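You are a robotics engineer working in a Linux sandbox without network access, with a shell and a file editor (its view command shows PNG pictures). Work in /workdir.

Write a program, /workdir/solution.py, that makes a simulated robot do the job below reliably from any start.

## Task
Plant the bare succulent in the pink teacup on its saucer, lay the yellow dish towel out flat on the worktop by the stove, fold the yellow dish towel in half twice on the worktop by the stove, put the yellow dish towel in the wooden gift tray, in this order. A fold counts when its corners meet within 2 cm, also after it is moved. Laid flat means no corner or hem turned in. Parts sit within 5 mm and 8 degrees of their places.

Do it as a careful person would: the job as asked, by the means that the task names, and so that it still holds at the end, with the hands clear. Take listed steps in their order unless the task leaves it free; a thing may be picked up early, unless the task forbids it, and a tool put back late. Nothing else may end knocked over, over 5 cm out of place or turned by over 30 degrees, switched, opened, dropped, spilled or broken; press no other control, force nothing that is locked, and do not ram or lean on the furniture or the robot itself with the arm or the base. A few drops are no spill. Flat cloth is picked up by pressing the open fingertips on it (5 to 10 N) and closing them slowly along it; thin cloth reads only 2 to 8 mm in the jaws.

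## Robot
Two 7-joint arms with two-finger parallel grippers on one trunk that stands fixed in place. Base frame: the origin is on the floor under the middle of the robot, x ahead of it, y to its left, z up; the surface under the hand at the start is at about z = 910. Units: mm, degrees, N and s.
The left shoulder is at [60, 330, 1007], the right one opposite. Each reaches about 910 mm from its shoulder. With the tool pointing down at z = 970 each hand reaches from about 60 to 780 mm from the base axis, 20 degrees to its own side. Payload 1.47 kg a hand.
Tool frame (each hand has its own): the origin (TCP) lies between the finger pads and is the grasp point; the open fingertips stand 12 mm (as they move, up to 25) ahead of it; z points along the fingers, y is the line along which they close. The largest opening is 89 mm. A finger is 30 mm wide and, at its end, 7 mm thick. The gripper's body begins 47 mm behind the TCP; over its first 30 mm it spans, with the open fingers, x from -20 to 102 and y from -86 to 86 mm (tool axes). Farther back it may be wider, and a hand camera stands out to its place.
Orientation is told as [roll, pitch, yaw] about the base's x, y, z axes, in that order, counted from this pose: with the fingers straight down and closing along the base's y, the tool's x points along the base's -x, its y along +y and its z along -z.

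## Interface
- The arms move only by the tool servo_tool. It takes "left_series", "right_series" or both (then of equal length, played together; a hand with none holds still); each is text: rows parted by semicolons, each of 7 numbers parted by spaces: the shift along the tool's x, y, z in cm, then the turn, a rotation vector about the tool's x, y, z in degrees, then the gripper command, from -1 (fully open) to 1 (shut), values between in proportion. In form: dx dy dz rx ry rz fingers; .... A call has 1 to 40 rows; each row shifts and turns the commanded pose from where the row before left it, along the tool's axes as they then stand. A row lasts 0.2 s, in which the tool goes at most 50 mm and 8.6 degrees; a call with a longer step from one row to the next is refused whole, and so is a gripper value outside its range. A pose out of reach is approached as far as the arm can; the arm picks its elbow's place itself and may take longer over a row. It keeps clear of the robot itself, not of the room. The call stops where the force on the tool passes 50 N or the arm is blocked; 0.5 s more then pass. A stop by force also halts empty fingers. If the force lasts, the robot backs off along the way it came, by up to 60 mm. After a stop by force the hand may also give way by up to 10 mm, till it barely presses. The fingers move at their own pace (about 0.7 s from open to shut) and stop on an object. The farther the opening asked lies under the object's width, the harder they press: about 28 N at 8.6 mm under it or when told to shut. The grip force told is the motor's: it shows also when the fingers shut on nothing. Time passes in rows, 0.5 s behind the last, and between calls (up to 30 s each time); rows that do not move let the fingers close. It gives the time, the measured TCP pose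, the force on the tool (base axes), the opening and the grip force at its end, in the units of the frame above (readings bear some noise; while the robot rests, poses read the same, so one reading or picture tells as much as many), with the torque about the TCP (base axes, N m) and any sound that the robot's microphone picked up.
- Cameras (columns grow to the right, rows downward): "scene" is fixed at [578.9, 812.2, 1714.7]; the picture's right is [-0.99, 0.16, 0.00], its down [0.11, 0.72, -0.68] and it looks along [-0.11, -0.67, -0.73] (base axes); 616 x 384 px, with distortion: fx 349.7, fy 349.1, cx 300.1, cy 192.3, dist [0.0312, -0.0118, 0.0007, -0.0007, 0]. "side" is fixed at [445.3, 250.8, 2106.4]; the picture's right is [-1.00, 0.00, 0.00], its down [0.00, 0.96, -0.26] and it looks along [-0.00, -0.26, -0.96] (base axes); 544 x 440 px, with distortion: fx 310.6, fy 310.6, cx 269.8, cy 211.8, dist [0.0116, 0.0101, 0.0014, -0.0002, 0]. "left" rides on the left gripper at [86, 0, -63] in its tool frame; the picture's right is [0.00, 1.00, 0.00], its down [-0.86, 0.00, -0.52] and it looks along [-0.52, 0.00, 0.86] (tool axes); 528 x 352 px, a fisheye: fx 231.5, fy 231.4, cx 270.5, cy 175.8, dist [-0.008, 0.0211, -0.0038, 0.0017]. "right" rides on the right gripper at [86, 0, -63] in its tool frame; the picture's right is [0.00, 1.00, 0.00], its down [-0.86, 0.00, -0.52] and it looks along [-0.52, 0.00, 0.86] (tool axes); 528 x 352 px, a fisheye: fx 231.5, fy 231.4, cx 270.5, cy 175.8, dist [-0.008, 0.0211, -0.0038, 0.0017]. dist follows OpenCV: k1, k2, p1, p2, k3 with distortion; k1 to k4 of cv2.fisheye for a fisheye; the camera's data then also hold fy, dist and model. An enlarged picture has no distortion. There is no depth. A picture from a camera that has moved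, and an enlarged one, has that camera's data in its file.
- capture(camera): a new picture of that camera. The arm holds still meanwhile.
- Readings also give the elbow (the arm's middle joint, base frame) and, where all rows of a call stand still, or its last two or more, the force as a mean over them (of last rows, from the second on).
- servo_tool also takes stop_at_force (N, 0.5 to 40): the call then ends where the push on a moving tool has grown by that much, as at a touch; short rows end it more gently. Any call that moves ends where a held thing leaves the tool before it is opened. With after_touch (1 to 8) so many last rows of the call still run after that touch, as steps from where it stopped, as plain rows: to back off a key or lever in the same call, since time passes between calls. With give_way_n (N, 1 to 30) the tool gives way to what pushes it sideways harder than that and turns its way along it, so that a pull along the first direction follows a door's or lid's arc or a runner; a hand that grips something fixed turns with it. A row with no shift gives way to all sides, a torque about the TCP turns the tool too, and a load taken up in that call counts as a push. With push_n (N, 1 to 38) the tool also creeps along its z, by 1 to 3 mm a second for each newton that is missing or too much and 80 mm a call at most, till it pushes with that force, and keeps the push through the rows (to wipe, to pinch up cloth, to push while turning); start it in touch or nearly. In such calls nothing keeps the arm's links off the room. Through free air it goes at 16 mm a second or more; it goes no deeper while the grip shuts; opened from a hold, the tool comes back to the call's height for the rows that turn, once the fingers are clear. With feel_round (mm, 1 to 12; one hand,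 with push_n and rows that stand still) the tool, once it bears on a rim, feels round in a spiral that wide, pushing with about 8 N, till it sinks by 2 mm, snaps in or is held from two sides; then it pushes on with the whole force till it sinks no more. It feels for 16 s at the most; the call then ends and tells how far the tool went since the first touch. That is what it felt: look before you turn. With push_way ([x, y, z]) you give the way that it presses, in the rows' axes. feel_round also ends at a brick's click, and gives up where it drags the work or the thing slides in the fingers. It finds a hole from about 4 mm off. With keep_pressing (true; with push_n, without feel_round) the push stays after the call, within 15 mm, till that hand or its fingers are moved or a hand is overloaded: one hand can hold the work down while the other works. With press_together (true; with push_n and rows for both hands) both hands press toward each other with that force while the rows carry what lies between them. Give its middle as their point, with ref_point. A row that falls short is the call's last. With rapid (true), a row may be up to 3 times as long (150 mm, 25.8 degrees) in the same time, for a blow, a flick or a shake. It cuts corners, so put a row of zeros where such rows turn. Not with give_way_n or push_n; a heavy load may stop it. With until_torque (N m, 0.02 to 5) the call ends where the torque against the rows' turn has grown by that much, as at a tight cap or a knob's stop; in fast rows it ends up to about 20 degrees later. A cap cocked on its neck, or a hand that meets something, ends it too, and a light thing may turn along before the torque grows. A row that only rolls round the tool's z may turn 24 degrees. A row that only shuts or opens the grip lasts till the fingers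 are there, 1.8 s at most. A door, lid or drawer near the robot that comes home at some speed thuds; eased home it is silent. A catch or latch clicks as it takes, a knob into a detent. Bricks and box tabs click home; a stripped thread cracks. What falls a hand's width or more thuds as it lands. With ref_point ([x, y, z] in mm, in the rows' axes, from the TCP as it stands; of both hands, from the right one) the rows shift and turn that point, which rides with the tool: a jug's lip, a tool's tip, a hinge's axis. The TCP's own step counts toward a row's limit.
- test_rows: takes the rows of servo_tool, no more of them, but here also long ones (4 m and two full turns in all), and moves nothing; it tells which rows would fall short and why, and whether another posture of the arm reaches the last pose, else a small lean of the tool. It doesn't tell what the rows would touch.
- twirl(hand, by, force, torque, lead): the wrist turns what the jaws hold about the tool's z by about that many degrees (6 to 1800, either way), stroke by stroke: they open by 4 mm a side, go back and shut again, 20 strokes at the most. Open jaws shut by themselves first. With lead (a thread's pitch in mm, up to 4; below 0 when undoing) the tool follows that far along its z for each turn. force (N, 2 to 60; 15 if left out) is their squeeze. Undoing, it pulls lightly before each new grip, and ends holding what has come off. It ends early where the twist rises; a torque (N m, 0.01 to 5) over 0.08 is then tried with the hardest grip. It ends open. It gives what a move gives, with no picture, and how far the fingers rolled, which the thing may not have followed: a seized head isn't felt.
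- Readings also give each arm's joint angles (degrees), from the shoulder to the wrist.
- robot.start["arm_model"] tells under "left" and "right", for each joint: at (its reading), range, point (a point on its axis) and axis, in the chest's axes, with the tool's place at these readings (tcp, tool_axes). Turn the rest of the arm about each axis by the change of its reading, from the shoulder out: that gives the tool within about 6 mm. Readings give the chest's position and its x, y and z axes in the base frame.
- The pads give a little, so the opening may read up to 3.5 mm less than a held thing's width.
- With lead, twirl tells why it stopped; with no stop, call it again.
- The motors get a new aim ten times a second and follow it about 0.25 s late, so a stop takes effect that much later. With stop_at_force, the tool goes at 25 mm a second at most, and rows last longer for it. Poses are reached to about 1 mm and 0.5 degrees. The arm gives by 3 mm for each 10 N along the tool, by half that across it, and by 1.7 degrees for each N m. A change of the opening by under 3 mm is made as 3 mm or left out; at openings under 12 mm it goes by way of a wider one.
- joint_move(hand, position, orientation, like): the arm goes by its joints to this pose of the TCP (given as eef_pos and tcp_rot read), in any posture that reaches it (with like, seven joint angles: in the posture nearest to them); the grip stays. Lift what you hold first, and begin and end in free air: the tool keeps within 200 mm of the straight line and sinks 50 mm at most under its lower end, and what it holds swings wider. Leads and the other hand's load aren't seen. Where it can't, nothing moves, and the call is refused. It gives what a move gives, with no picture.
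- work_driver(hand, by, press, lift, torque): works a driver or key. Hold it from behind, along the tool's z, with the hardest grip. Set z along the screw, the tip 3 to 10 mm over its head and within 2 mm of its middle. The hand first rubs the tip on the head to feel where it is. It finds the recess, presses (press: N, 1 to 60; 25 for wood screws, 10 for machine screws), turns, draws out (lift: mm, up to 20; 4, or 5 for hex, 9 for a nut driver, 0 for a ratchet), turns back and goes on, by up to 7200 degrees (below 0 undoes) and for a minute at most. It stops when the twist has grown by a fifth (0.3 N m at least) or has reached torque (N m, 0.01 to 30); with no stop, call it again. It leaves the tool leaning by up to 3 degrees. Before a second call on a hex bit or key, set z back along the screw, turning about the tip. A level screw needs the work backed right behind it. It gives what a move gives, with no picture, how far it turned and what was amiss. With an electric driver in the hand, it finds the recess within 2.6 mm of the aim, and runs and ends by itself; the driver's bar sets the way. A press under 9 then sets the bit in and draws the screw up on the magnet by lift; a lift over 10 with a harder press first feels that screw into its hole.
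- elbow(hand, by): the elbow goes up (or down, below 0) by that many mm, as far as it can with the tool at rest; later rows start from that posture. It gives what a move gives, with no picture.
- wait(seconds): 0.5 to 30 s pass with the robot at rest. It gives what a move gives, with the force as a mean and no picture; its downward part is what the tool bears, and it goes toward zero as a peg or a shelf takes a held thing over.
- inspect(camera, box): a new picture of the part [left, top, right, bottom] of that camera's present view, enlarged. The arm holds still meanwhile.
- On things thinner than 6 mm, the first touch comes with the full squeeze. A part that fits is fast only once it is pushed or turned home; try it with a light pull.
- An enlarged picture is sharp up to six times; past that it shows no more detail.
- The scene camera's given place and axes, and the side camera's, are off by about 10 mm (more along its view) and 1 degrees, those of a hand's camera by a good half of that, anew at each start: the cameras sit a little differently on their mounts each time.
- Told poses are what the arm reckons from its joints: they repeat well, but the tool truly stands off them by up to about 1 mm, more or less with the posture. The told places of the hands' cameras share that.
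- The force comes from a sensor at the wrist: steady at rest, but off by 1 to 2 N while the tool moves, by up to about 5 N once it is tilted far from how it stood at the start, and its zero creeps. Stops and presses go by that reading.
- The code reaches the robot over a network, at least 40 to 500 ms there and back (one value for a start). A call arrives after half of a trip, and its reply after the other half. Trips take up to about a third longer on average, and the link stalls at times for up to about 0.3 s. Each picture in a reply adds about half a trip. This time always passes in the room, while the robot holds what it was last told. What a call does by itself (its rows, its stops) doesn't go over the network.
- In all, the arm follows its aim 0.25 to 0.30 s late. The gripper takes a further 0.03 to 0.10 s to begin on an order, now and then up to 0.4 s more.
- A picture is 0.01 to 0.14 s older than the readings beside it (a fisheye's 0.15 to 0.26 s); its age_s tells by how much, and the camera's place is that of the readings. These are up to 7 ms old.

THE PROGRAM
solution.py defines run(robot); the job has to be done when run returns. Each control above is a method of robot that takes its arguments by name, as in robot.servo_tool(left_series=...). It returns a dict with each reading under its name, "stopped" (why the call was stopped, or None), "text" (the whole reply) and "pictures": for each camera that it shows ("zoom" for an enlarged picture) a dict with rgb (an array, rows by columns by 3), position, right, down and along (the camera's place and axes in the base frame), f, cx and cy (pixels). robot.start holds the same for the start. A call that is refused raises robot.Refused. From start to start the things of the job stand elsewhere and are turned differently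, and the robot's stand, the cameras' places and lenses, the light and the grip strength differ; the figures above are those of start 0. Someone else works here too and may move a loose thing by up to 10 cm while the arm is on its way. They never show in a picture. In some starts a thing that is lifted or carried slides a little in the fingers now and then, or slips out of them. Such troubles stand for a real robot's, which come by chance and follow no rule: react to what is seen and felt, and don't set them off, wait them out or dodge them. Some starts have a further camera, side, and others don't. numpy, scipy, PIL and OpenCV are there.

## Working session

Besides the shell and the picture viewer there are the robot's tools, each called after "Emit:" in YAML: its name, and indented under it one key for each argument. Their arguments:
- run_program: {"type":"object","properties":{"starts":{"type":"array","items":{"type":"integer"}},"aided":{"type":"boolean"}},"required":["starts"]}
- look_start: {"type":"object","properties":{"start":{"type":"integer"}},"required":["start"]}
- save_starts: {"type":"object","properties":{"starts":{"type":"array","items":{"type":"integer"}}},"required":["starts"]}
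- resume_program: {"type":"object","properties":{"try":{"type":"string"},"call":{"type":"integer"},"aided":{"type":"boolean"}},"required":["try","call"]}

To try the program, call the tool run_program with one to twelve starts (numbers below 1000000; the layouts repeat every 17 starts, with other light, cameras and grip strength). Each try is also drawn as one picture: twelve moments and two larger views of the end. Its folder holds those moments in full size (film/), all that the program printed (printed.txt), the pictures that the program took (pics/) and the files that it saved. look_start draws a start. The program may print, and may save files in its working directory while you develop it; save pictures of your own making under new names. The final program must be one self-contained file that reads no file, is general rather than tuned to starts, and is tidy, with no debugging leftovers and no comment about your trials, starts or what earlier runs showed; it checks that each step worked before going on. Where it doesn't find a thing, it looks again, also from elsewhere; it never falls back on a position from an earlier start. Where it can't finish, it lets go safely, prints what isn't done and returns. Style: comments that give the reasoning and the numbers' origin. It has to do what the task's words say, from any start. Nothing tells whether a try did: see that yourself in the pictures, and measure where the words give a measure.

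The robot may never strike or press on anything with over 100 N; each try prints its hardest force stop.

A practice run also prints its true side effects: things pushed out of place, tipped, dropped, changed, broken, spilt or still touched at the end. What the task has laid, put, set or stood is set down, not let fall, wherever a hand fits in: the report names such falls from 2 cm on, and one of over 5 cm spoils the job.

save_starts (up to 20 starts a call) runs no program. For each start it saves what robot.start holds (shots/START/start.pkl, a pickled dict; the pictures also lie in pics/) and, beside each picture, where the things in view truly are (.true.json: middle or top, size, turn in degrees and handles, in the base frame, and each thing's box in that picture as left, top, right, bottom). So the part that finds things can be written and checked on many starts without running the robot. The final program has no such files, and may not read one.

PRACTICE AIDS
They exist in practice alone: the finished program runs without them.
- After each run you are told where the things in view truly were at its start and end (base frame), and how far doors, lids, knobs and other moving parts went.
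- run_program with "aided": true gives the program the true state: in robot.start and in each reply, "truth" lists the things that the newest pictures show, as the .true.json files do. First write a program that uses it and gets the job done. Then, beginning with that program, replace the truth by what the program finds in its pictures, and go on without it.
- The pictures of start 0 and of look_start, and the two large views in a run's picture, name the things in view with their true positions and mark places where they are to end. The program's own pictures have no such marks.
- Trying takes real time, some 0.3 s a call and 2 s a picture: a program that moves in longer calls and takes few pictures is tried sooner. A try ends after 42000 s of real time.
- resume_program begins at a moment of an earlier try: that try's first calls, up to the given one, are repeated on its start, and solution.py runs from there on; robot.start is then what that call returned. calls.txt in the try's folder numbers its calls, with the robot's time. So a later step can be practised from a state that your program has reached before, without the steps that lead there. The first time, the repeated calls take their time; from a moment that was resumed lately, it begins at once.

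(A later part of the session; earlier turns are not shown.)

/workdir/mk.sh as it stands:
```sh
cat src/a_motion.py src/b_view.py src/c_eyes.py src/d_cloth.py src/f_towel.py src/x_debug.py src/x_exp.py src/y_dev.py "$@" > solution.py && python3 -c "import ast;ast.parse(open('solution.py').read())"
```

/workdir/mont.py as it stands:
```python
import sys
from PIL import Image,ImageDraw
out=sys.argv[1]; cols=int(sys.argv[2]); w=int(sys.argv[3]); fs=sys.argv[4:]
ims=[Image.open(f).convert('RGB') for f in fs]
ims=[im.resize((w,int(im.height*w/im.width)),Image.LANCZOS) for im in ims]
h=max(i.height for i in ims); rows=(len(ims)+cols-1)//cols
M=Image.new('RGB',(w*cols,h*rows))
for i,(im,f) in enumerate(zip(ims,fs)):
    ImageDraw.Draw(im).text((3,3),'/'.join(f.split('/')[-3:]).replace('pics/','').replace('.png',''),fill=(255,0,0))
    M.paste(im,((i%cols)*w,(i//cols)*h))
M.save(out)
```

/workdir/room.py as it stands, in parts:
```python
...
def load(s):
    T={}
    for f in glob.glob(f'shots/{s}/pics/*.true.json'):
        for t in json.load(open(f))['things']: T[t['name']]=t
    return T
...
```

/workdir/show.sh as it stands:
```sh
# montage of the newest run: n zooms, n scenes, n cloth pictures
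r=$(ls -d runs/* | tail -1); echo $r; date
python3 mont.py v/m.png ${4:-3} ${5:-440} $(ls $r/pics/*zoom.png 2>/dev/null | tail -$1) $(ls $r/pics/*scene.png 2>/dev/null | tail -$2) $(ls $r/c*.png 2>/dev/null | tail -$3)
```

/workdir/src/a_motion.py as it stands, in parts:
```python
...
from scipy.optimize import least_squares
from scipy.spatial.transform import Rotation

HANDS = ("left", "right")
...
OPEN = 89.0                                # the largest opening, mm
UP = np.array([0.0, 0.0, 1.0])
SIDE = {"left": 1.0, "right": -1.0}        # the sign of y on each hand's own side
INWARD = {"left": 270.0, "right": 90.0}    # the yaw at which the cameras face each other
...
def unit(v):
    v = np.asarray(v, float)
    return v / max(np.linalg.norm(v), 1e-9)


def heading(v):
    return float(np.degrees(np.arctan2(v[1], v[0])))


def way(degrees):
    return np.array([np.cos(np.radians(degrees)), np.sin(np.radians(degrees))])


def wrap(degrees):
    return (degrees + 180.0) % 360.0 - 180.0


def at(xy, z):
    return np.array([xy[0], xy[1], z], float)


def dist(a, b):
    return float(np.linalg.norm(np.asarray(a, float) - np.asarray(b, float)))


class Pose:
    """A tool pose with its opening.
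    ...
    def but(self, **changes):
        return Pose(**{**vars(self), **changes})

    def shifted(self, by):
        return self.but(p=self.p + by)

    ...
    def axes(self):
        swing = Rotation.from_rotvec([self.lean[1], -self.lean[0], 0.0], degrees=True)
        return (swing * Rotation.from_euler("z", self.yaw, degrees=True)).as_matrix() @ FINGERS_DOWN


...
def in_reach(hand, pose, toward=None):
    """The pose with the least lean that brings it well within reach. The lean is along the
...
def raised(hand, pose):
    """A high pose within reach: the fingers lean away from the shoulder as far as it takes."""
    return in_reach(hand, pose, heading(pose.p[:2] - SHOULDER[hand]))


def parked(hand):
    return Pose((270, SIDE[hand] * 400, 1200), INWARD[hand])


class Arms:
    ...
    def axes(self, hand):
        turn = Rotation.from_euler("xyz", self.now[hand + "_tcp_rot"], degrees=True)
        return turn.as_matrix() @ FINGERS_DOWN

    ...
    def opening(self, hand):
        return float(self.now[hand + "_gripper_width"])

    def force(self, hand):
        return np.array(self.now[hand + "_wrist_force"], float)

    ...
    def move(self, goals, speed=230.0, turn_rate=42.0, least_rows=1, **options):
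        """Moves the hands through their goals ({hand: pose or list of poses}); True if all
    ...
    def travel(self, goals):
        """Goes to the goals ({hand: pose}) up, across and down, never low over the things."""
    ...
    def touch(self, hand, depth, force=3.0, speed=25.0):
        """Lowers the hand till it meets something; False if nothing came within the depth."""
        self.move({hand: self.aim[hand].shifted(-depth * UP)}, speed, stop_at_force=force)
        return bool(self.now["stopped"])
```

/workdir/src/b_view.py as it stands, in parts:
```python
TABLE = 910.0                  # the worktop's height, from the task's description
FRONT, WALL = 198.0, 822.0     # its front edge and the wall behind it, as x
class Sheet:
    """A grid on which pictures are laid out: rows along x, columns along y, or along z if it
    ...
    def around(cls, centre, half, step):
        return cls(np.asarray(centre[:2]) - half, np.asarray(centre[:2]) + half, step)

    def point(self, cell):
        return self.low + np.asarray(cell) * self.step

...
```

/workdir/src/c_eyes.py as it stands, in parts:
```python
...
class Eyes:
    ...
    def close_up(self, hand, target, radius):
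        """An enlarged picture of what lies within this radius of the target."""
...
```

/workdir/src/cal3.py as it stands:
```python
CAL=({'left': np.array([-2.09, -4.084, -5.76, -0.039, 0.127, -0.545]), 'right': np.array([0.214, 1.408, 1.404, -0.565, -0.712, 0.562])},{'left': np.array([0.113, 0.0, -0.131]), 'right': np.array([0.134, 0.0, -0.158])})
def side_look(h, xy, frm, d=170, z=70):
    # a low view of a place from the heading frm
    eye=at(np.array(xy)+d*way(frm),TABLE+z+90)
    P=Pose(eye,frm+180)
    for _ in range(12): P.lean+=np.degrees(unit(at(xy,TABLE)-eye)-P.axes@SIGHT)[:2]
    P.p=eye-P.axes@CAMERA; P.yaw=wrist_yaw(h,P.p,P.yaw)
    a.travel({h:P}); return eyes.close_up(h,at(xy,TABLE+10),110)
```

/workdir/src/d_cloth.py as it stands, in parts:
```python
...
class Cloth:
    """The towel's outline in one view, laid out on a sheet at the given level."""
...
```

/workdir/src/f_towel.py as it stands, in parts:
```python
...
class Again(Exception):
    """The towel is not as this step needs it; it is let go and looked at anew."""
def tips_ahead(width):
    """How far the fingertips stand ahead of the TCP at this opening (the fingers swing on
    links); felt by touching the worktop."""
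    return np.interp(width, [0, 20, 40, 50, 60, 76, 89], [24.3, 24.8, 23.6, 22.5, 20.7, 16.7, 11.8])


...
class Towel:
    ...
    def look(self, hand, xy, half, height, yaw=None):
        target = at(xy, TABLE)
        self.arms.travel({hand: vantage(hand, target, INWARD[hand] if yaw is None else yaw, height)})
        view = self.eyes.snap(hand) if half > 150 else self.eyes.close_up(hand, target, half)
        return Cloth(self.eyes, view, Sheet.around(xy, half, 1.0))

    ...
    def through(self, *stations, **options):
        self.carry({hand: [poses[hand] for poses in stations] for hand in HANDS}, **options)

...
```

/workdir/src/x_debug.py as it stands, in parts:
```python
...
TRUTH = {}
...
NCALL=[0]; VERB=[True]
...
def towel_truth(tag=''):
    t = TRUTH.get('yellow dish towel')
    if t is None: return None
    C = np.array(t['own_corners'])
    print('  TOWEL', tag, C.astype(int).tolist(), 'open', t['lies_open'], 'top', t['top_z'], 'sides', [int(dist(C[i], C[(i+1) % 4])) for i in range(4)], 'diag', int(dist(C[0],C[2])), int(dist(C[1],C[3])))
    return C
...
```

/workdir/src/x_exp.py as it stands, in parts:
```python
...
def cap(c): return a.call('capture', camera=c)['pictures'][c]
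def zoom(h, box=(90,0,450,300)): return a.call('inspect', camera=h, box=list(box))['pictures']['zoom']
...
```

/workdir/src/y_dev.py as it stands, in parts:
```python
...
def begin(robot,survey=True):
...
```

Emit:
run_program:
  starts: [3]
  aided: true

```text
start 3: the program ran to its end; ended at 12 s after 73 calls; force stops 0; side effects: none; picture: runs/037_start3/film.png
truly, at the start (base frame, mm): small pink saucer middle [609.0, -307.0, 919.0], turned -119.0 degrees; pink teacup middle [682.0, -174.0, 936.0], turned 177.0 degrees; bare succulent middle [657.0, -434.0, 945.0], turned 106.0 degrees; yellow dish towel middle [588.0, -21.0, 935.0], its own corners [[465.0, 30.0, 925.0], [568.0, 74.0, 912.0], [693.0, -127.0, 911.0], [529.0, 4.0, 932.0]], 20% lying open; worktop by the stove top [510.0, 0.0, 910.0], turned -90.0 degrees; tray top [496.0, 391.0, 917.0], turned -96.0 degrees; green trellis dome middle [308.0, -550.0, 948.0], turned -90.0 degrees; blue trellis hoop middle [526.0, -550.0, 918.0], turned -90.0 degrees; wooden gift tray middle [496.0, 391.0, 930.0], turned -96.0 degrees
truly, at the end (base frame, mm): small pink saucer middle [609.0, -307.0, 919.0], turned -119.0 degrees; pink teacup middle [682.0, -174.0, 936.0], turned 177.0 degrees; bare succulent middle [657.0, -434.0, 945.0], turned 106.0 degrees; yellow dish towel middle [588.0, -21.0, 935.0], its own corners [[465.0, 30.0, 925.0], [568.0, 74.0, 912.0], [693.0, -127.0, 911.0], [529.0, 4.0, 932.0]], 20% lying open; worktop by the stove top [510.0, 0.0, 910.0], turned -90.0 degrees; tray top [496.0, 391.0, 917.0], turned -96.0 degrees; green trellis dome middle [308.0, -550.0, 948.0], turned -90.0 degrees; wooden gift tray middle [496.0, 391.0, 930.0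], turned -96.0 degrees; blue trellis hoop middle [526.0, -550.0, 918.0], turned -90.0 degrees
rt by 13.0 mm and 5.0 degrees; no clear posture reaches the last pose from here; it does with the tool turned by [-23.0, 19.0, 0.0] degrees about the base axes)
   >> 40 left hand would fall short: row 12, 16 (row 12: the arm would meet the robot's body; short by 10.0 mm and 5.0 degrees; another posture of the arm reaches the last pose)
L45 phi50: -20:X 40:X 80:ok 120:ok 160:X 200:X
   >> 80 left hand would fall short: row 13, 14, 15 (row 13: the arm would meet the robot's body; short by 4.0 mm and 0.0 degrees; another posture of the arm reaches the last pose)
   >> 120 left hand would fall short: row 12, 13, 14, 15 (row 12: joint 4, 7 at its end (1 is at the shoulder); short by 13.0 mm and 0.0 degrees; no clear posture reaches the last pose from here; it does with the tool turned by [6.0, 14.0, 0.0] degrees about the base axes)
   >> 160 left hand would fall short: row 11, 12, 13, 14, 15 (row 11: joint 4 at its end (1 is at the shoulder); short by 3.0 mm and 2.0 degrees; no clear posture reaches the last pose from here; it does with the tool turned by [6.0, 14.0, 0.0] degrees about the base axes)
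   >> 200 left hand would fall short: row 11, 12, 13, 14, 15 (row 11: joint 2, 4 at its end (1 is at the shoulder); short by 14.0 mm and 6.0 degrees; no clear posture reaches the last pose from here; it does with the tool turned by [9.0, 7.0, 9.0] degrees about the base axes)
L60 phi-25: -20:ok 40:X 80:X 120:X 160:X 200:X
   >> 200 left hand would fall short: row 9, 10, 11, 12 (row 9: the arm would meet the robot's body; short by 11.0 mm and 0.0 degrees; no clear posture reaches the last pose from here; it does with the tool turned by [0.0, 30.0, 0.0] degrees about the base axes)
L60 phi0: -20:X 40:X 80:X 120:X 160:X 200:X
L60 phi25: -20:X 40:X 80:X 120:ok 160:X 200:X
   >> -20 left hand would fall short: row 12, 13, 14, 15, 16, 17, 18 (row 12: the arm would meet the robot's body; short by 12.0 mm and 6.0 degrees; no clear posture reaches the last pose from here; it does with the tool turned by [5.0, -11.0, -9.0] degrees about the base axes)
   >> 40 left hand would fall short: row 13, 14, 15, 16, 17, 18 (row 13: the arm would meet the robot's body; short by 9.0 mm and 5.0 degrees; another posture of the arm reaches the last pose)
   >> 80 left hand would fall short: row 14, 15, 16, 17, 18 (row 14: the arm would meet the robot's body; short by 7.0 mm and 5.0 degrees; another posture of the arm reaches the last pose)
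L60 phi50: -20:X 40:X 80:X 120:ok 160:ok 200:X
```

```bash
cd /workdir && grep '^L' runs/037_start3/printed.txt; grep '>>' runs/037_start3/printed.txt | cut -c1-170 | head -14; python3 - <<'E'
import pickle
s=pickle.load(open('shots/0/start.pkl','rb')); m=s['arm_model']['left']
print(m)
E
```

```text
L30 phi-25: -20:ok 40:ok 80:ok 120:ok 160:ok 200:ok
L30 phi0: -20:ok 40:ok 80:ok 120:ok 160:ok 200:ok
L30 phi25: -20:ok 40:ok 80:ok 120:ok 160:ok 200:X
L30 phi50: -20:X 40:ok 80:ok 120:ok 160:X 200:X
L45 phi-25: -20:ok 40:ok 80:ok 120:X 160:X 200:X
L45 phi0: -20:ok 40:ok 80:ok 120:ok 160:X 200:X
L45 phi25: -20:ok 40:ok 80:ok 120:ok 160:ok 200:X
L45 phi50: -20:X 40:X 80:ok 120:ok 160:X 200:X
L60 phi-25: -20:ok 40:X 80:X 120:X 160:X 200:X
L60 phi0: -20:X 40:X 80:X 120:X 160:X 200:X
L60 phi25: -20:X 40:X 80:X 120:ok 160:X 200:X
L60 phi50: -20:X 40:X 80:X 120:ok 160:ok 200:X
   >> -20 every row is in reach
   >> 200 left hand would fall short: row 10 (row 10: the arm would meet the robot's body; short by 14.0 mm and 0.0 degrees; another posture of the arm reaches the last p
   >> -20 left hand would fall short: row 11, 12, 13, 14 (row 11: the arm would meet the robot's body; short by 23.0 mm and 0.0 degrees; another posture of the arm reache
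   >> 120 left hand would fall short: row 13 (row 13: joint 4, 7 at its end (1 is at the shoulder); short by 22.0 mm and 0.0 degrees; another posture of the arm reaches t
   >> 160 left hand would fall short: row 12, 13 (row 12: joint 4, 7 at its end (1 is at the shoulder); short by 18.0 mm and 0.0 degrees; another posture of the arm reach
   >> 200 left hand would fall short: row 12 (row 12: the arm would meet the robot's body; short by 37.0 mm and 0.0 degrees; no clear posture reaches the last pose from h
   >> -20 left hand would fall short: row 11, 12, 14, 15, 16 (row 11: the arm would meet the robot's body; short by 13.0 mm and 5.0 degrees; no clear posture reaches the 
   >> 40 left hand would fall short: row 12, 16 (row 12: the arm would meet the robot's body; short by 10.0 mm and 5.0 degrees; another posture of the arm reaches the las
   >> 80 left hand would fall short: row 13, 14, 15 (row 13: the arm would meet the robot's body; short by 4.0 mm and 0.0 degrees; another posture of the arm reaches the 
   >> 120 left hand would fall short: row 12, 13, 14, 15 (row 12: joint 4, 7 at its end (1 is at the shoulder); short by 13.0 mm and 0.0 degrees; no clear posture reaches
   >> 160 left hand would fall short: row 11, 12, 13, 14, 15 (row 11: joint 4 at its end (1 is at the shoulder); short by 3.0 mm and 2.0 degrees; no clear posture reaches
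   >> 200 left hand would fall short: row 11, 12, 13, 14, 15 (row 11: joint 2, 4 at its end (1 is at the shoulder); short by 14.0 mm and 6.0 degrees; no clear posture rea
   >> 200 left hand would fall short: row 9, 10, 11, 12 (row 9: the arm would meet the robot's body; short by 11.0 mm and 0.0 degrees; no clear posture reaches the last p
   >> -20 left hand would fall short: row 12, 13, 14, 15, 16, 17, 18 (row 12: the arm would meet the robot's body; short by 12.0 mm and 6.0 degrees; no clear posture reac
{'at': [47.96, -14.43, -11.87, 88.69, -3.05, 105.45, -144.38], 'range': [[-175.0, 175.0], [-116.0, 118.0], [-175.0, 175.0], [-3.0, 181.0], [-175.0, 175.0], [-95.0, 178.0], [-175.0, 175.0]], 'point': [[60.0, 330.0, 0.0], [60.0, 330.0, 0.0], [11.1, 384.2, 283.8], [52.4, 354.5, 296.6], [306.4, 177.4, 462.2], [306.4, 177.4, 462.2], [368.1, 133.2, 365.2]], 'axis': [[0.0, 0.0, -1.0], [0.7427, 0.6696, 0.0], [0.1669, -0.1851, -0.9684], [0.5935, 0.8032, -0.0513], [-0.7834, 0.5618, -0.2659], [0.5828, 0.8126, 0.0001], [0.0004, -0.0004, 1.0]], 'slides': [False, False, False, False, False, False, False], 'tcp': [368.1, 133.2, 215.4], 'tool_axes': [[-1.0, 0.0004, 0.0004], [0.0004, 1.0, 0.0004], [-0.0004, 0.0004, -1.0]]}
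```

```bash
cd /workdir && cat > src/e24.py <<'E'
def on_pad(end, yaw, lean, w):
    # the pose whose lower finger's pad ends at this point
    P=Pose(end,yaw,lean,w); up=P.axes[:,1]*np.sign(P.axes[2,1])
    return P.but(p=end-tips_ahead(w)*P.axes[:,2]+w/2*up)
def turned(p,about,deg):
    c,s=way(deg); return about+np.array([[c,-s],[s,c]])@(np.array(p[:2])-about)
def slide(spots,about,turn,shift,press=3):
    # spots: {hand:(xy,yaw)}
    a.travel({h:in_reach(h,Pose(at(xy,TABLE+42),yaw,width=88)) for h,(xy,yaw) in spots.items()})
    for h in spots: a.touch(h,40)
    S={h:a.aim[h].shifted(-press*UP) for h in spots}
    n=int(abs(turn)/15)+2
    a.move({h:[P.but(p=at(turned(P.p,about,turn*s)+s*np.array(shift),P.p[2]),yaw=P.yaw+turn*s) for s in np.linspace(0,1,n)] for h,P in S.items()},speed=80,turn_rate=30)
    print('  slid',[a.force(h) for h in spots])
    a.move({h:a.aim[h].shifted(60*UP) for h in spots})
def face(ys,L=35,phi=0,out=0,w=70):
    yaw={h:INWARD[h]+SIDE[h]*phi for h in ys}; ln={h:L*way(SIDE[h]*phi) for h in ys}
    G=lambda h,dx,dz,w=w:on_pad(np.array([FRONT+dx,ys[h],TABLE+dz]),yaw[h],ln[h],w)
    a.travel({h:G(h,-20,60) for h in ys})
    a.move({h:[G(h,-45,15),G(h,-45,-28)] for h in ys}); zoom('left')
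    a.move({h:[G(h,-3,-28),G(h,-3,0)] for h in ys},speed=50); zoom('left')
    a.move({h:[G(h,-3,1,v) for v in np.linspace(w,0,7)[1:]]+[G(h,-3,1,0)] for h in ys}); zoom('left')
    print('  FACE',[(a.opening(h),a.force(h)) for h in ys]); towel_truth()
    for h in ys: tw.held[h]=0
    return lambda h,x,y,z,w=0,l=L:on_pad(np.array([x,y,TABLE+z]),yaw[h],l*way(SIDE[h]*phi),w)
def near_corners():
    cap('scene'); C=towel_truth()[:,:2]; i=np.argsort(C[:,0])[:2]; N=C[i]; return N[np.argsort(-N[:,1])]
def fold(length,pairs,inset=22):
    N=pairs(); ys={h:N[i][1]-SIDE[h]*inset for i,h in enumerate(HANDS)}
    G=face(ys); print('#',NCALL[0])
    off={h:pairs(True)[i][1]-ys[h] for i,h in enumerate(HANDS)}
    st=lambda x,z,l=35,w=0:{h:G(h,x,ys[h],z,w,l) for h in HANDS}
    tw.through(st(215,60),st(270,length+5,20),speed=170); cap('scene'); towel_truth('top')
    half=length/2
    tw.through(st(300,length-40,20),st(320+half,half-30,20),speed=130); cap('scene'); C=towel_truth('laid')
    low=C[np.argsort(C[:,2])[:(2 if length>400 else 2)]]; low=low[np.argsort(-low[:,1])]; print(low)
    F=lambda dx,z,l=35,w=0:{h:G(h,low[i][0]+20+dx,low[i][1]-off[h],z,w,l) for i,h in enumerate(HANDS)}
    tw.through(F(half*.55,half*.6,25),F(25,45),F(0,11),speed=110); zoom('left'); towel_truth('placed')
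    tw.held={}
    for P in ([F(0,11,35,12),F(0,11,35,24),F(0,11,35,24),F(-45,14,35,24),F(-50,70,35,24)],):
        a.move({h:[p[h] for p in P] for h in HANDS},speed=70)
    a.travel({h:parked(h) for h in HANDS}); cap('scene'); towel_truth('end'); print('#',NCALL[0])
def run(robot):
    begin(robot,False)
    N=near_corners(); mid=N.mean(0); turn=wrap(90-heading(N[0]-N[1])); u=unit(N[0]-N[1]); n=np.array([u[1],-u[0]])
    slide({h:(mid+SIDE[h]*115*u+90*n,INWARD[h]-turn) for h in HANDS},mid,turn,np.array([FRONT-24,10])-mid)
    print('#',NCALL[0])
    def pairs(again=False):
        global NN
        if not again: NN=near_corners()
        return NN
    fold(432,pairs)
    tw.look('left',(380,10),220,300,180); towel_truth()
E
sh mk.sh src/cal3.py src/e24.py
```

```text
(no output)
```

Emit:
resume_program:
  try: "021_start3"
  call: 80
  aided: true

```text
start 3: the program ran to its end; ended at 232 s after 25 calls; force stops 0; side effects: none; picture: runs/038_start3/film.png
truly, at the start (base frame, mm): small pink saucer middle [609.0, -307.0, 919.0], turned -119.0 degrees; pink teacup middle [682.0, -174.0, 936.0], turned 177.0 degrees; bare succulent middle [657.0, -434.0, 945.0], turned 106.0 degrees; yellow dish towel middle [588.0, -21.0, 935.0], its own corners [[465.0, 30.0, 925.0], [568.0, 74.0, 912.0], [693.0, -127.0, 911.0], [529.0, 4.0, 932.0]], 20% lying open; worktop by the stove top [510.0, 0.0, 910.0], turned -90.0 degrees; tray top [496.0, 391.0, 917.0], turned -96.0 degrees; green trellis dome middle [308.0, -550.0, 948.0], turned -90.0 degrees; blue trellis hoop middle [526.0, -550.0, 918.0], turned -90.0 degrees; wooden gift tray middle [496.0, 391.0, 930.0], turned -96.0 degrees
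truly, at the end (base frame, mm): small pink saucer middle [609.0, -307.0, 919.0], turned -119.0 degrees; pink teacup middle [682.0, -174.0, 936.0], turned 177.0 degrees; bare succulent middle [657.0, -434.0, 945.0], turned 106.0 degrees; yellow dish towel middle [372.0, 15.0, 912.0], its own corners [[266.0, 169.0, 911.0], [266.0, -136.0, 911.0], [261.0, -129.0, 911.0], [262.0, 165.0, 917.0]], 51% lying open; worktop by the stove top [510.0, 0.0, 910.0], turned -90.0 degrees; tray top [496.0, 391.0, 917.0], turned -96.0 degrees; green trellis dome middle [308.0, -550.0, 948.0], turned -90.0 degrees; sweet pea seedling middle [257.0, -670.0, 951.0], turned -90.0 degrees; blue trellis hoop middle [526.0, -550.0, 918.0], turned -90.0 degrees; sweet pea seedling middle [257.0, -742.0, 951.0], turned -90.0 degrees; old red saucepan middle [402.0, -675.0, 962.0], turned -90.0 degrees
truly, parts that move: middle back unit cupboard door turns from 0 (shut) to 94 (open) degrees: 0 at the start, 0 to 0 on the way, 0 at the end
cy 50
  TOWEL  [[694, 182, 911], [694, -104, 913], [248, -118, 915], [245, 197, 912]] open 0.98 top 929.0 sides [286, 446, 315, 449] diag 537 540
  slid [array([1.1, 0.9, 5.9]), array([1.5, 0.1, 5.6])]
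# 6
  TOWEL  [[625, 168, 912], [624, -136, 915], [177, -147, 902], [177, 166, 901]] open 0.99 top 919.0 sides [304, 447, 313, 448] diag 547 539
  FACE [(2.0, array([0.6, 1.3, 7.9])), (10.4, array([ 0. ,  0.1, -0.3]))]
  TOWEL  [[615, 167, 913], [611, -139, 915], [180, -142, 924], [177, 159, 939]] open 0.97 top 939.0 sides [306, 431, 301, 438] diag 533 527
# 14
  TOWEL top [[247, 160, 925], [241, -140, 933], [257, -143, 1365], [261, 160, 1376]] open 0.09 top 1376.0 sides [300, 432, 303, 451] diag 534 535
  TOWEL laid [[276, 165, 919], [274, -136, 911], [524, -143, 1113], [523, 161, 1125]] open 0.6 top 1125.0 sides [301, 321, 304, 321] diag 440 442
[[ 276.  165.  919.]
 [ 274. -136.  911.]]
  TOWEL placed [[266, 169, 911], [267, -136, 911], [279, -133, 936], [277, 158, 946]] open 0.51 top 946.0 sides [305, 27, 291, 38] diag 303 296
  TOWEL end [[266, 169, 911], [266, -136, 911], [261, -129, 911], [262, 165, 917]] open 0.51 top 928.0 sides [305, 8, 294, 8] diag 298 301
# 23
  TOWEL  [[266, 169, 911], [266, -136, 911], [261, -129, 911], [262, 165, 917]] open 0.51 top 928.0 sides [305, 8, 294, 8] diag 298 301
```

```bash
cd /workdir && sh show.sh 4 3 1 4 400
```

```text
runs/038_start3
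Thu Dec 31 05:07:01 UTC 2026
```

View /workdir/v/m.png

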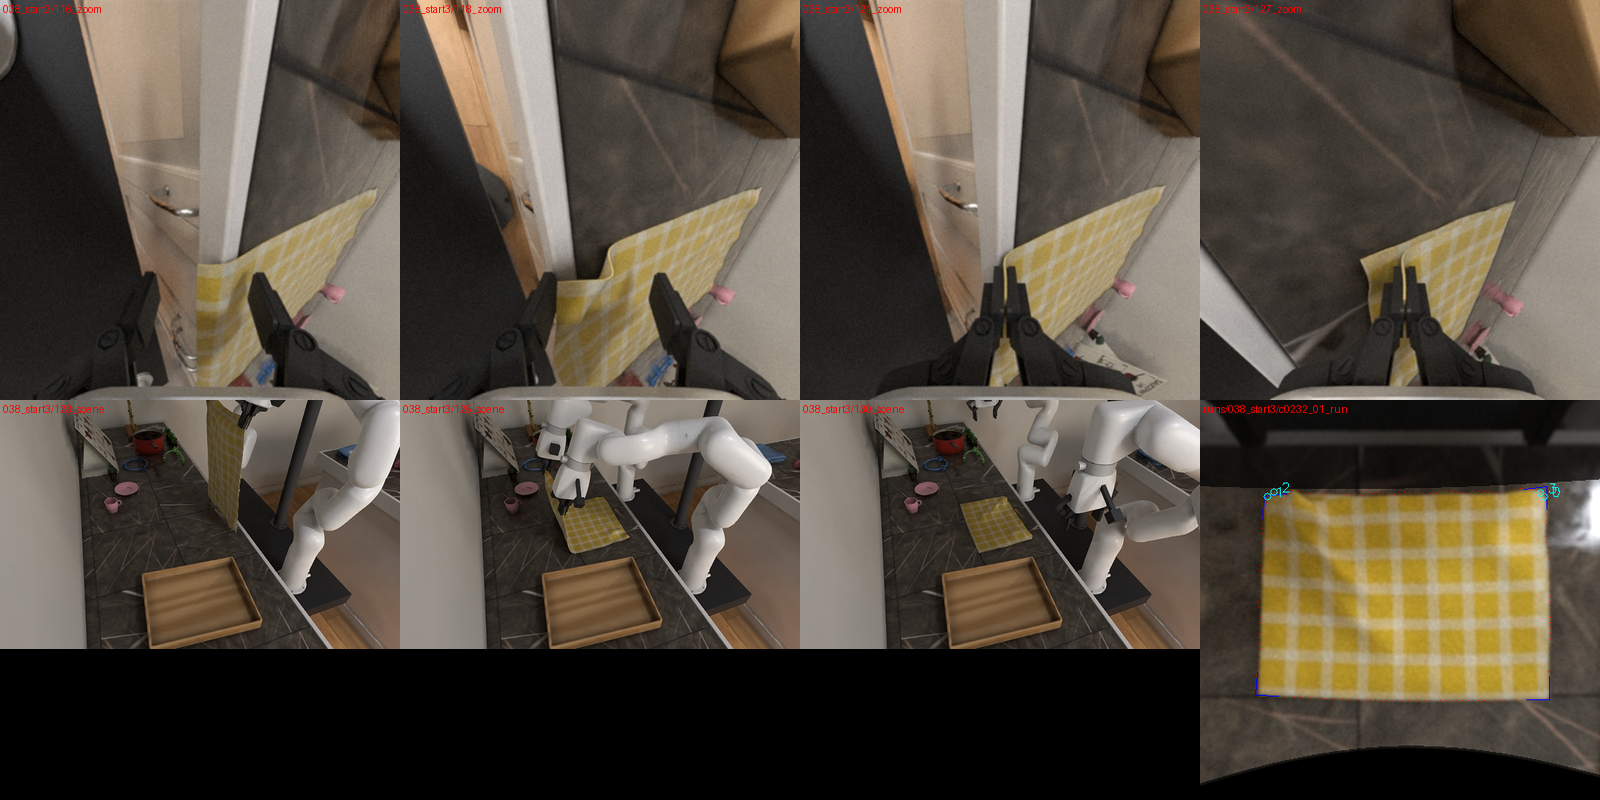

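```bash
cd /workdir && cat >> src/d_cloth.py <<'E'


class Patch:
    """The four-sided figure that fits the towel's outline, its corners anticlockwise. flaw is
    how far the two part at the worst: a turned-in corner or a flap shows there."""

    def __init__(self, cloth):
        ring = cloth.ring
        box = cv2.boxPoints(cv2.minAreaRect(ring.astype(np.float32))).astype(float)
        box = box[np.argsort([heading(p - box.mean(0)) for p in box])]
        lines = []
        for a, b in zip(box, np.roll(box, -1, 0)):
            u, length = unit(b - a), dist(a, b)
            along, inside = (ring - a) @ u, (ring - a) @ (-u[1], u[0])
            marks = np.linspace(0.15, 0.85, 15) * length
            edge = [inside[np.abs(along - mark) < 4].min() for mark in marks]
            slope, offset = theilslopes(edge, marks)[:2]
            lines.append((a + offset * np.array([-u[1], u[0]]), u + slope * np.array([-u[1], u[0]])))
        self.corners = np.array([p + u * np.linalg.solve(np.c_[u, -v], q - p)[0]
                                 for (p, u), (q, v) in zip(np.roll(lines, 1, 0), lines)])
        self.centre = self.corners.mean(0)
        self.edges = np.roll(self.corners, -1, 0) - self.corners
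        self.sides = np.linalg.norm(self.edges, axis=1)
        border = self.corners + np.linspace(0, 1, 120)[:, None, None] * self.edges
        apart = cdist(border.reshape(-1, 2), ring)
        self.flaw = max(apart.min(0).max(), apart.min(1).max())

    def short_edge(self):
        """The left and right corner of the short edge that faces the robot most."""
        first = int(self.sides[1::2].sum() < self.sides[::2].sum())
        i = min((first, first + 2), key=lambda i: unit(self.edges[i])[1])
        return self.corners[i], self.corners[(i + 1) % 4]
E
sed -i 's/^from scipy.spatial.transform import Rotation/from scipy.spatial.distance import cdist\nfrom scipy.spatial.transform import Rotation\nfrom scipy.stats import theilslopes/' src/a_motion.py
cat > src/g_fold.py <<'E'


OVERHANG = 27.0  # of a hem past the worktop's front: more would droop out of the finger's way
INSET = 22.0     # from the towel's side to a finger's middle


def turned(xy, about, degrees):
    cos, sin = way(degrees)
    return about + np.array([[cos, -sin], [sin, cos]]) @ (np.asarray(xy[:2]) - about)


def on_pad(end, yaw, lean, width):
    """The leaning pose in which the lower finger's pad ends at this point."""
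    pose = Pose(end, yaw, lean, width)
    _, across, along = pose.axes.T
    return pose.but(p=end - tips_ahead(width) * along + np.sign(across[2]) * width / 2 * across)


class Folder(Towel):
    def patch(self, xy, half):
        return Patch(self.look("left", xy, half, 130 + half))

    def slide(self, poses, about, turn, shift):
        """Presses open fingertips on the towel and moves it as a whole: turned about a point,
        and shifted. The layers hold on to each other better than to the worktop."""
        arms = self.arms
        arms.travel(poses)
        for hand in poses:
            arms.touch(hand, 40)
        pressed = {hand: arms.aim[hand].shifted(-3 * UP) for hand in poses}
        arms.move({hand: [pose.but(p=at(turned(pose.p, about, turn * s) + s * shift, pose.p[2]),
                                   yaw=pose.yaw + turn * s) for s in np.linspace(0, 1, 4)]
                   for hand, pose in pressed.items()}, speed=80, turn_rate=25)
        arms.move({hand: arms.aim[hand].shifted(50 * UP) for hand in poses})

    def turn(self, patch, by):
        """Turns the towel about its middle under one hand."""
        pose = Pose(at(patch.centre, TABLE + 42), 180 - by / 2)
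        self.slide({"left": pose}, patch.centre, by, (410, self.line) - patch.centre)

    def splay(self, hand, span):
        """The sideways lean that keeps the wrists 250 mm apart."""
        return np.array([0.0, -SIDE[hand] * max(0.0, 250 - span) / 8.5])

    def near_corner(self, hand, guess):
        """Where the towel's near corner on this hand's side lies, seen from where the hand is."""
        view = self.eyes.close_up(hand, at(guess, TABLE), 80)
        cloth = Cloth(self.eyes, view, Sheet.around(guess, 90, 1.0), TABLE)
        ring = cloth.ring * (1, -SIDE[hand])  # both axes now run into the cloth
        if len(ring) < 60:
            raise Again("a corner is not where it should be")
        corner = ring[np.argmin(ring.sum(1))]
        for axis, first in ((0, 8), (1, 30)):
            marks = corner[1 - axis] + first + np.arange(0, 24, 4)
            corner[axis] = np.median([np.min(ring[np.abs(ring[:, 1 - axis] - mark) < 3, axis], initial=np.inf)
                                      for mark in marks])
        corner = corner * (1, -SIDE[hand])
        print('   corner', hand, corner)
        if not dist(corner, guess) < 60:
            raise Again("a corner is not where it should be")
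        return corner

    def take_hem(self, patch):
        """Slides the near short edge over the worktop's front and takes it by its faces."""
        arms, ends = self.arms, patch.short_edge()
        middle, width = np.mean(ends, axis=0), dist(*ends)
        turn, span = wrap(90 - heading(ends[0] - ends[1])), max(width - 90, 110)
        self.slide({hand: Pose(at(turned(middle + (90, SIDE[hand] * span / 2), middle, -turn), TABLE + 42),
                               INWARD[hand] - turn, self.splay(hand, span)) for hand in HANDS},
                   middle, turn, (FRONT - OVERHANG, self.line) - middle)
        self.span = width - 2 * INSET
        self.through(self.hem(FRONT - 10, self.line, 120, width=OPEN))
        corners = [self.near_corner(hand, np.array([FRONT - OVERHANG, self.line + SIDE[hand] * width / 2]))
                   for hand in HANDS]
        towel_truth('over')
        y = np.mean(corners, axis=0)[1]
        self.span = corners[0][1] - corners[1][1] - 2 * INSET
        self.depth = {hand: (FRONT - corner[0]) * 1.1 - 8 for hand, corner in zip(HANDS, corners)}
        self.through(*[self.hem(FRONT + dx, y, z, width=OPEN) for dx, z in ((-45, 20), (-45, -35), (-8, -35))])
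        self.through(self.hem(FRONT - 8, y, -35, width=OPEN), self.hem(FRONT - 7, y, 5, width=OPEN), speed=60)
        zoom('left')
        self.through(*[self.hem(FRONT - 7, y, 5, width=w) for w in (70, 52, 36, 22, 10, 0, 0)])
        self.held = dict.fromkeys(HANDS, 0.0)
        zoom('left'); print('  HEM #', NCALL[0], [(arms.opening(h), arms.force(h)) for h in HANDS], self.depth); towel_truth('gripped')
        return y

    def hem(self, x, y, z, lean=35.0, width=0.0, skew=0.0):
        """Both hands on a hem whose middle is at x, y and z above the worktop."""
        poses = {}
        for hand in HANDS:
            end = at(turned((x, y + SIDE[hand] * self.span / 2), np.array([x, y]), skew), TABLE + z)
            tilt = turned((lean, 0) + self.splay(hand, self.span), np.zeros(2), skew)
            tilt = raised(hand, on_pad(end, INWARD[hand] + skew, tilt, width).shifted(10 * UP)).lean
            poses[hand] = on_pad(end, INWARD[hand] + skew, tilt, width)
        return poses

    def let_go(self, x, y, z, skew=0.0, lean=35.0, back=45.0):
        self.held = {}
        u = way(skew)
        self.through(*[self.hem(x - by * u[0], y - by * u[1], z + up, lean, width, skew) for by, up, width in
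                       ((0, 0, 12), (0, 0, 24), (0, 0, 24), (back, 3, 24), (back + 5, 70, 24))], speed=70)

    def fold(self, patch):
        """Hangs the towel by its near hem, trails the lower half out away from the robot, turns
        back and lays the held corners on the two that lie."""
        y = self.take_hem(patch)
        length = patch.sides.max() - 18
        half, start = length / 2, 275
        self.through(self.hem(215, y, 60), self.hem(start, y, length + 8, 20), speed=170)
        self.through(self.hem(start + 30, y, length - 40, 20), self.hem(start + 50 + half, y, half - 30, 20),
                     self.hem(start + 55, y, 90, 30), speed=120)
        width = self.span + 2 * INSET
        corners = [self.near_corner(hand, np.array([start, y + SIDE[hand] * width / 2])) for hand in HANDS]
        towel_truth('laid')
        ends = [corner + (self.depth[hand], 0) for hand, corner in zip(HANDS, corners)]
        (x, y), skew = np.mean(ends, axis=0), heading(ends[0] - ends[1]) - 90
        self.through(self.hem(x + 15, y, 40, skew=skew), self.hem(x, y, 13, skew=skew), speed=90)
        towel_truth('placed')
        self.let_go(x, y, 13, skew)
        self.arms.travel({"right": parked("right")})
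        patch = self.patch((x + half / 2, y), 220)
        print('  FOLDED #', NCALL[0], patch.sides, patch.flaw); towel_truth('folded')
        return patch
E
cat > src/e25.py <<'E'
def move_tray(home,to):
    (p,yaw),(q,yaw2)=home,to
    G=lambda p,yaw,z,w:Pose(at(p+121*way(yaw-90),TABLE+z+tips_ahead(w)),180+yaw,width=w)
    a.travel({'left':G(p,yaw,70,36)}); a.move({'left':[G(p,yaw,22,36),G(p,yaw,22,18),G(p,yaw,22,0),G(p,yaw,22,0)]},speed=120)
    print(' rim',a.opening('left'),a.force('left'))
    a.move({'left':G(q,yaw2,22,0)},speed=100); print(' rim',a.opening('left'),a.force('left'))
    a.move({'left':[G(q,yaw2,22,26),G(q,yaw2,22,26),G(q,yaw2,22,26),G(q,yaw2,90,26)]},speed=120); cap('scene'); print(TRUTH['tray'])
def transfer(patch):
    t=np.array(TRUTH['tray']['top'][:2]); home=(t,wrap(TRUTH['tray']['yaw']+90)); load=(np.array([470,tw.line+225.]),0.)
    move_tray(home,load); print('#',NCALL[0])
    y=tw.take_hem(patch); L=patch.sides.max()-18; tx,ty=TRUTH['tray']['top'][:2]; sk=wrap(TRUTH['tray']['yaw']+90)
    H=lambda s,z,l:tw.hem(*(np.array([tx,ty])+s*way(sk)),z,l,0,sk)
    tw.through(tw.hem(215,y,60),tw.hem(300,y,L+70),H(115,L+70,35),speed=150); print([a.force(h) for h in HANDS],[a.aim[h].lean for h in HANDS]); cap('scene'); towel_truth('top')
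    tw.through(H(115,L+25,35),H(85,L-35,35),H(-35,60,28),H(-80,20,22),speed=100); cap('scene'); zoom('left'); towel_truth('down'); print([a.force(h) for h in HANDS])
    tw.let_go(*(np.array([tx,ty])-80*way(sk)),20,sk,22,25)
    a.travel({'right':parked('right')}); cap('scene'); towel_truth('in')
    move_tray(load,home)
    p=tw.patch(t,200); print(p.sides,p.flaw); towel_truth('end')
def run(robot):
    global tw
    begin(robot,False); tw=Folder(a,eyes,tw.middle); tw.line=0
    p=tw.patch((380,10),220); print(p.corners,p.sides,p.flaw)
    e=p.short_edge(); tw.turn(p,wrap(90-heading(e[0]-e[1])))
    p=tw.patch((410,0),220); print('#',NCALL[0],p.corners,p.sides,p.flaw); towel_truth('turned')
    p=tw.fold(p)
    e=p.short_edge(); tw.turn(p,wrap(90-heading(e[0]-e[1])))
    p=tw.patch((410,0),170); print('#',NCALL[0],p.corners,p.sides,p.flaw); towel_truth('turned')
    transfer(p)
E
sed -i 's#src/f_towel.py#src/f_towel.py src/g_fold.py#' mk.sh
sed -i 's/view = self.eyes.snap(hand) if half > 150 else self.eyes.close_up(hand, target, half)/view = self.eyes.snap(hand) if half > 250 else self.eyes.close_up(hand, target, half)/' src/f_towel.py
sh mk.sh src/cal3.py src/e25.py; tail -3 runs/038_start3/calls.txt
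```

```text
103 229.0 s capture
104 232.3 s servo_tool
105 232.4 s capture
```

Emit:
resume_program:
  try: "038_start3"
  call: 105
  aided: true

```text
start 3: the program crashed; ended at 332 s after 61 calls; force stops 0; side effects: none; picture: runs/039_start3/film.png
truly, at the start (base frame, mm): small pink saucer middle [609.0, -307.0, 919.0], turned -119.0 degrees; pink teacup middle [682.0, -174.0, 936.0], turned 177.0 degrees; bare succulent middle [657.0, -434.0, 945.0], turned 106.0 degrees; yellow dish towel middle [588.0, -21.0, 935.0], its own corners [[465.0, 30.0, 925.0], [568.0, 74.0, 912.0], [693.0, -127.0, 911.0], [529.0, 4.0, 932.0]], 20% lying open; worktop by the stove top [510.0, 0.0, 910.0], turned -90.0 degrees; tray top [496.0, 391.0, 917.0], turned -96.0 degrees; green trellis dome middle [308.0, -550.0, 948.0], turned -90.0 degrees; blue trellis hoop middle [526.0, -550.0, 918.0], turned -90.0 degrees; wooden gift tray middle [496.0, 391.0, 930.0], turned -96.0 degrees
truly, at the end (base frame, mm): small pink saucer middle [609.0, -307.0, 919.0], turned -119.0 degrees; pink teacup middle [682.0, -174.0, 936.0], turned 177.0 degrees; bare succulent middle [657.0, -434.0, 945.0], turned 106.0 degrees; yellow dish towel middle [291.0, -8.0, 916.0], its own corners [[393.0, -83.0, 912.0], [394.0, -59.0, 911.0], [399.0, -18.0, 911.0], [397.0, -80.0, 918.0]], 22% lying open; worktop by the stove top [510.0, 0.0, 910.0], turned -90.0 degrees; tray top [469.0, 225.0, 917.0], turned -90.0 degrees; wooden gift tray middle [469.0, 225.0, 930.0], turned -90.0 degrees; middle back unit cupboard door middle [257.0, -65.0, 515.0], turned to 0.0 degrees (shut 0.0, open 94.0)
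truly, parts that move: middle back unit cupboard door turns from 0 (shut) to 94 (open) degrees: 0 at the start, 0 to 0 on the way, 0 at the end
 [[320, -107, 1016], [291, -108, 911], [326, -112, 911], [321, -110, 1016]] open 0.21 top 1018.0 sides [108, 35, 105, 3] diag 105 109
  TOWEL placed [[278, -108, 939], [292, -105, 911], [330, -109, 911], [279, -111, 938]] open 0.21 top 940.0 sides [31, 38, 57, 3] diag 59 30
  FOLDED # 37 [152.3 242.7 124.1 235.9] 10.219951564651442
  TOWEL folded [[272, -112, 912], [295, -108, 911], [336, -103, 911], [276, -114, 916]] open 0.22 top 938.0 sides [23, 41, 61, 6] diag 64 20
# 44 [[288.1 -56.7]
 [521.9 -81.2]
 [530.1  70.6]
 [290.9  71.5]] [235.1 152.1 239.2 128.2] 5.779484131708717
  TOWEL turned [[510, -79, 912], [511, -56, 911], [516, -15, 911], [515, -75, 917]] open 0.22 top 938.0 sides [23, 41, 60, 8] diag 64 20
 rim 7.1 [-1.1 -0.1  0.1]
 rim 6.9 [-0.4 -1.3  0.2]
{'name': 'tray', 'top': [469.0, 225.0, 917.0], 'size': [236.0, 306.0], 'yaw': -90.0}
# 49
   corner left [173.   64.5]
   corner right [173.  -60.5]
  TOWEL over [[393, -83, 912], [394, -59, 911], [399, -18, 911], [397, -80, 918]] open 0.22 top 941.0 sides [24, 41, 62, 7] diag 65 22
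  SHORT of {'left': (array([219.9,  50.8, 909. ]), 270.0), 'right': (array([219.9, -46.8, 909. ]), 90.0)} left hand would fall short: row 1 (row 1: the arm would meet the robot's body; short by 41.0 mm and 0.0 degrees; another posture of the arm reaches the last pose) elbows [-91.9, 504.1, 1193.9] [-112.1, -497.9, 1182.9]
Traceback (most recent call last):
  File "solution.py", line 1006, in run
    transfer(p)
    ~~~~~~~~^^^
  File "solution.py", line 989, in transfer
    y=tw.take_hem(patch); L=patch.sides.max()-18; tx,ty=TRUTH['tray']['top'][:2]; sk=wrap(TRUTH['tray']['yaw']+90)
  File "solution.py", line 814, in take_hem
    self.through(*[self.hem(FRONT + dx, y, z, width=OPEN) for dx, z in ((-45, 20), (-45, -35), (-8, -35))])
    ~~~~~~~~~~~~^^^^^^^^^^^^^^^^^^^^^^^^^^^^^^^^^^^^^^^^^^^^^^^^^^^^^^^^^^^^^^^^^^^^^^^^^^^^^^^^^^^^^^^^^^^
  File "solution.py", line 681, in through
    self.carry({hand: [poses[hand] for poses in stations] for hand in HANDS}, **options)
    ~~~~~~~~~~^^^^^^^^^^^^^^^^^^^^^^^^^^^^^^^^^^^^^^^^^^^^^^^^^^^^^^^^^^^^^^^^^^^^^^^^^^
  File "solution.py", line 587, in carry
    raise Again(self.arms.now["stopped"] or "a pose was out of reach")
<run_path>.Again: a pose was out of reach
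```

```bash
cd /workdir && r=$(ls -d runs/* | tail -1); python3 mont.py v/m.png 5 320 $r/c*.png $(ls $r/pics/*scene.png | tail -5)
```

```text
(no output)
```

View /workdir/v/m.png

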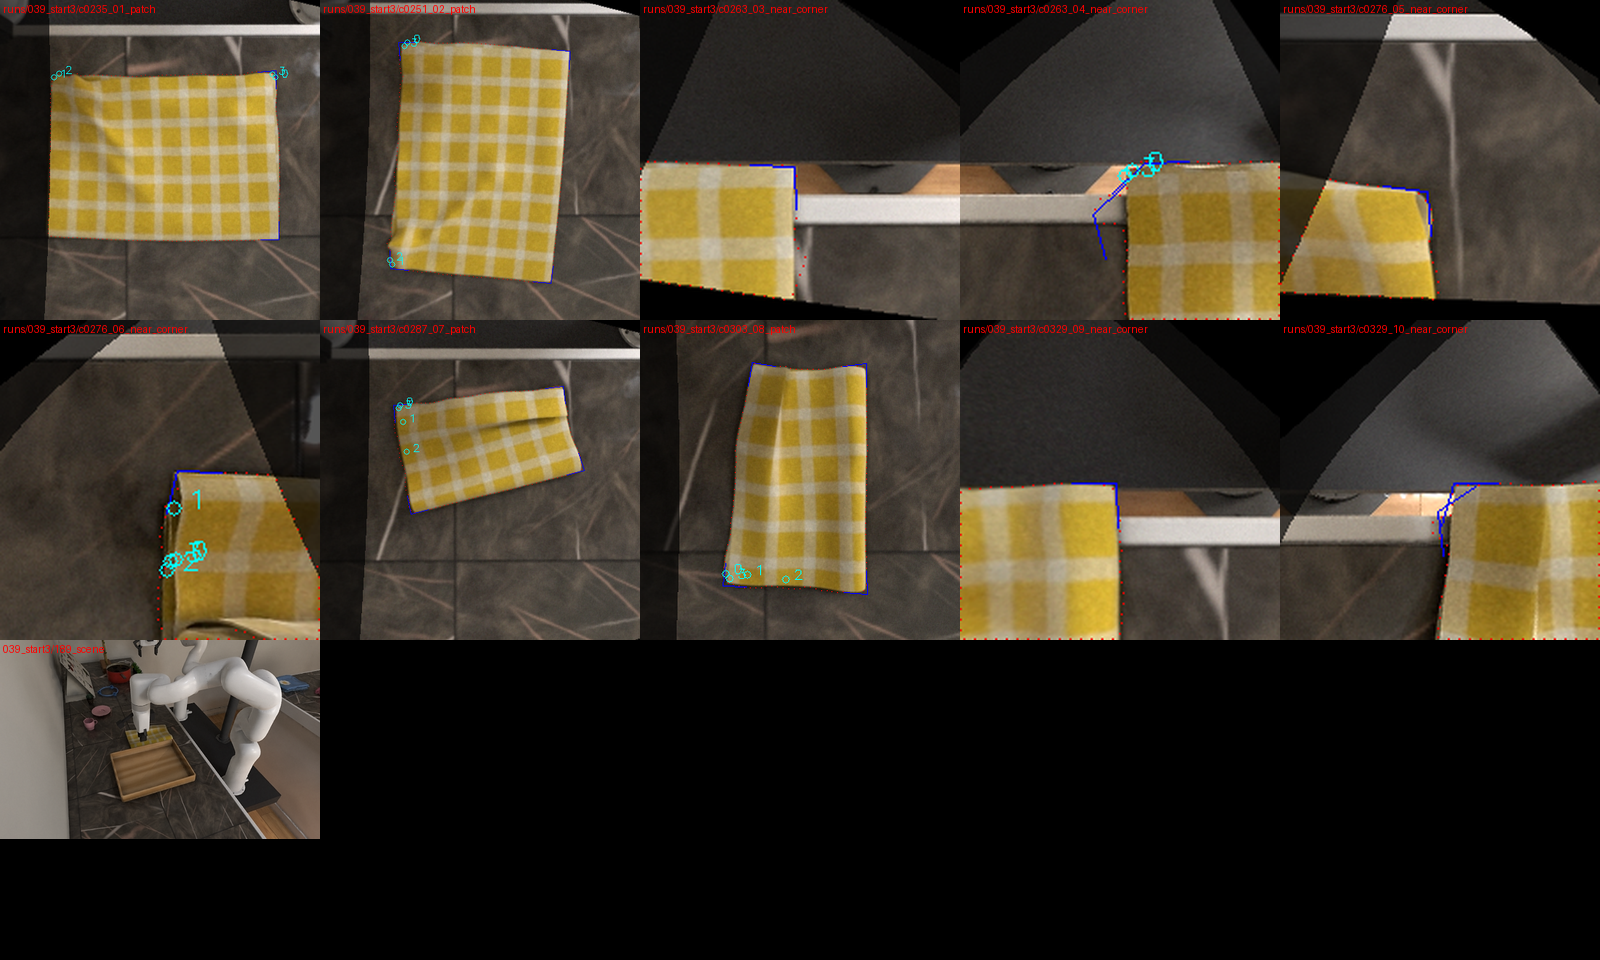

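```bash
cd /workdir && head -24 runs/039_start3/printed.txt | cut -c1-200; r=runs/039_start3; ls $r/pics | grep png | tail -14 | tr '\n' ' '; python3 mont.py v/m.png 4 400 $(ls $r/pics/*zoom.png | tail -10 | head -6) $r/film/0[45]*.png
```

```text
cy 50
[[ 264.9 -140.4]
 [ 489.3 -143.6]
 [ 493.3  176.3]
 [ 261.   171.8]] [224.4 320.  232.3 312.2] 6.2870923615020144
# 10 [[ 243.5 -107.2]
 [ 560.8 -125.2]
 [ 580.6  101.1]
 [ 257.9  127. ]] [317.7 227.2 323.8 234.6] 8.119103735548105
  TOWEL turned [[248, -100, 911], [554, -121, 911], [548, -124, 911], [253, -104, 916]] open 0.51 top 928.0 sides [306, 6, 295, 8] diag 300 301
   corner left [174.  115.2]
   corner right [ 174.  -115.8]
  TOWEL over [[177, -110, 905], [486, -111, 911], [481, -115, 911], [180, -114, 913]] open 0.49 top 927.0 sides [309, 6, 301, 9] diag 304 306
  HEM # 25 [(2.8, array([0.3, 0.2, 0.5])), (3.2, array([0.4, 0.3, 2.1]))] {'left': np.float64(18.400000000000002), 'right': np.float64(18.395630137356424)}
  TOWEL gripped [[180, -107, 931], [484, -111, 911], [481, -114, 911], [181, -110, 930]] open 0.49 top 932.0 sides [304, 4, 300, 3] diag 301 303
   corner left [290.  111.3]
   corner right [ 270.6 -115.3]
  TOWEL laid [[320, -107, 1016], [291, -108, 911], [326, -112, 911], [321, -110, 1016]] open 0.21 top 1018.0 sides [108, 35, 105, 3] diag 105 109
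  TOWEL placed [[278, -108, 939], [292, -105, 911], [330, -109, 911], [279, -111, 938]] open 0.21 top 940.0 sides [31, 38, 57, 3] diag 59 30
  FOLDED # 37 [152.3 242.7 124.1 235.9] 10.219951564651442
  TOWEL folded [[272, -112, 912], [295, -108, 911], [336, -103, 911], [276, -114, 916]] open 0.22 top 938.0 sides [23, 41, 61, 6] diag 64 20
# 44 [[288.1 -56.7]
 [521.9 -81.2]
 [530.1  70.6]
162_zoom.png 166_left.png 167_zoom.png 168_right.png 169_zoom.png 174_left.png 175_zoom.png 182_left.png 183_zoom.png 189_scene.png 196_left.png 197_zoom.png 198_right.png 199_zoom.png 
```

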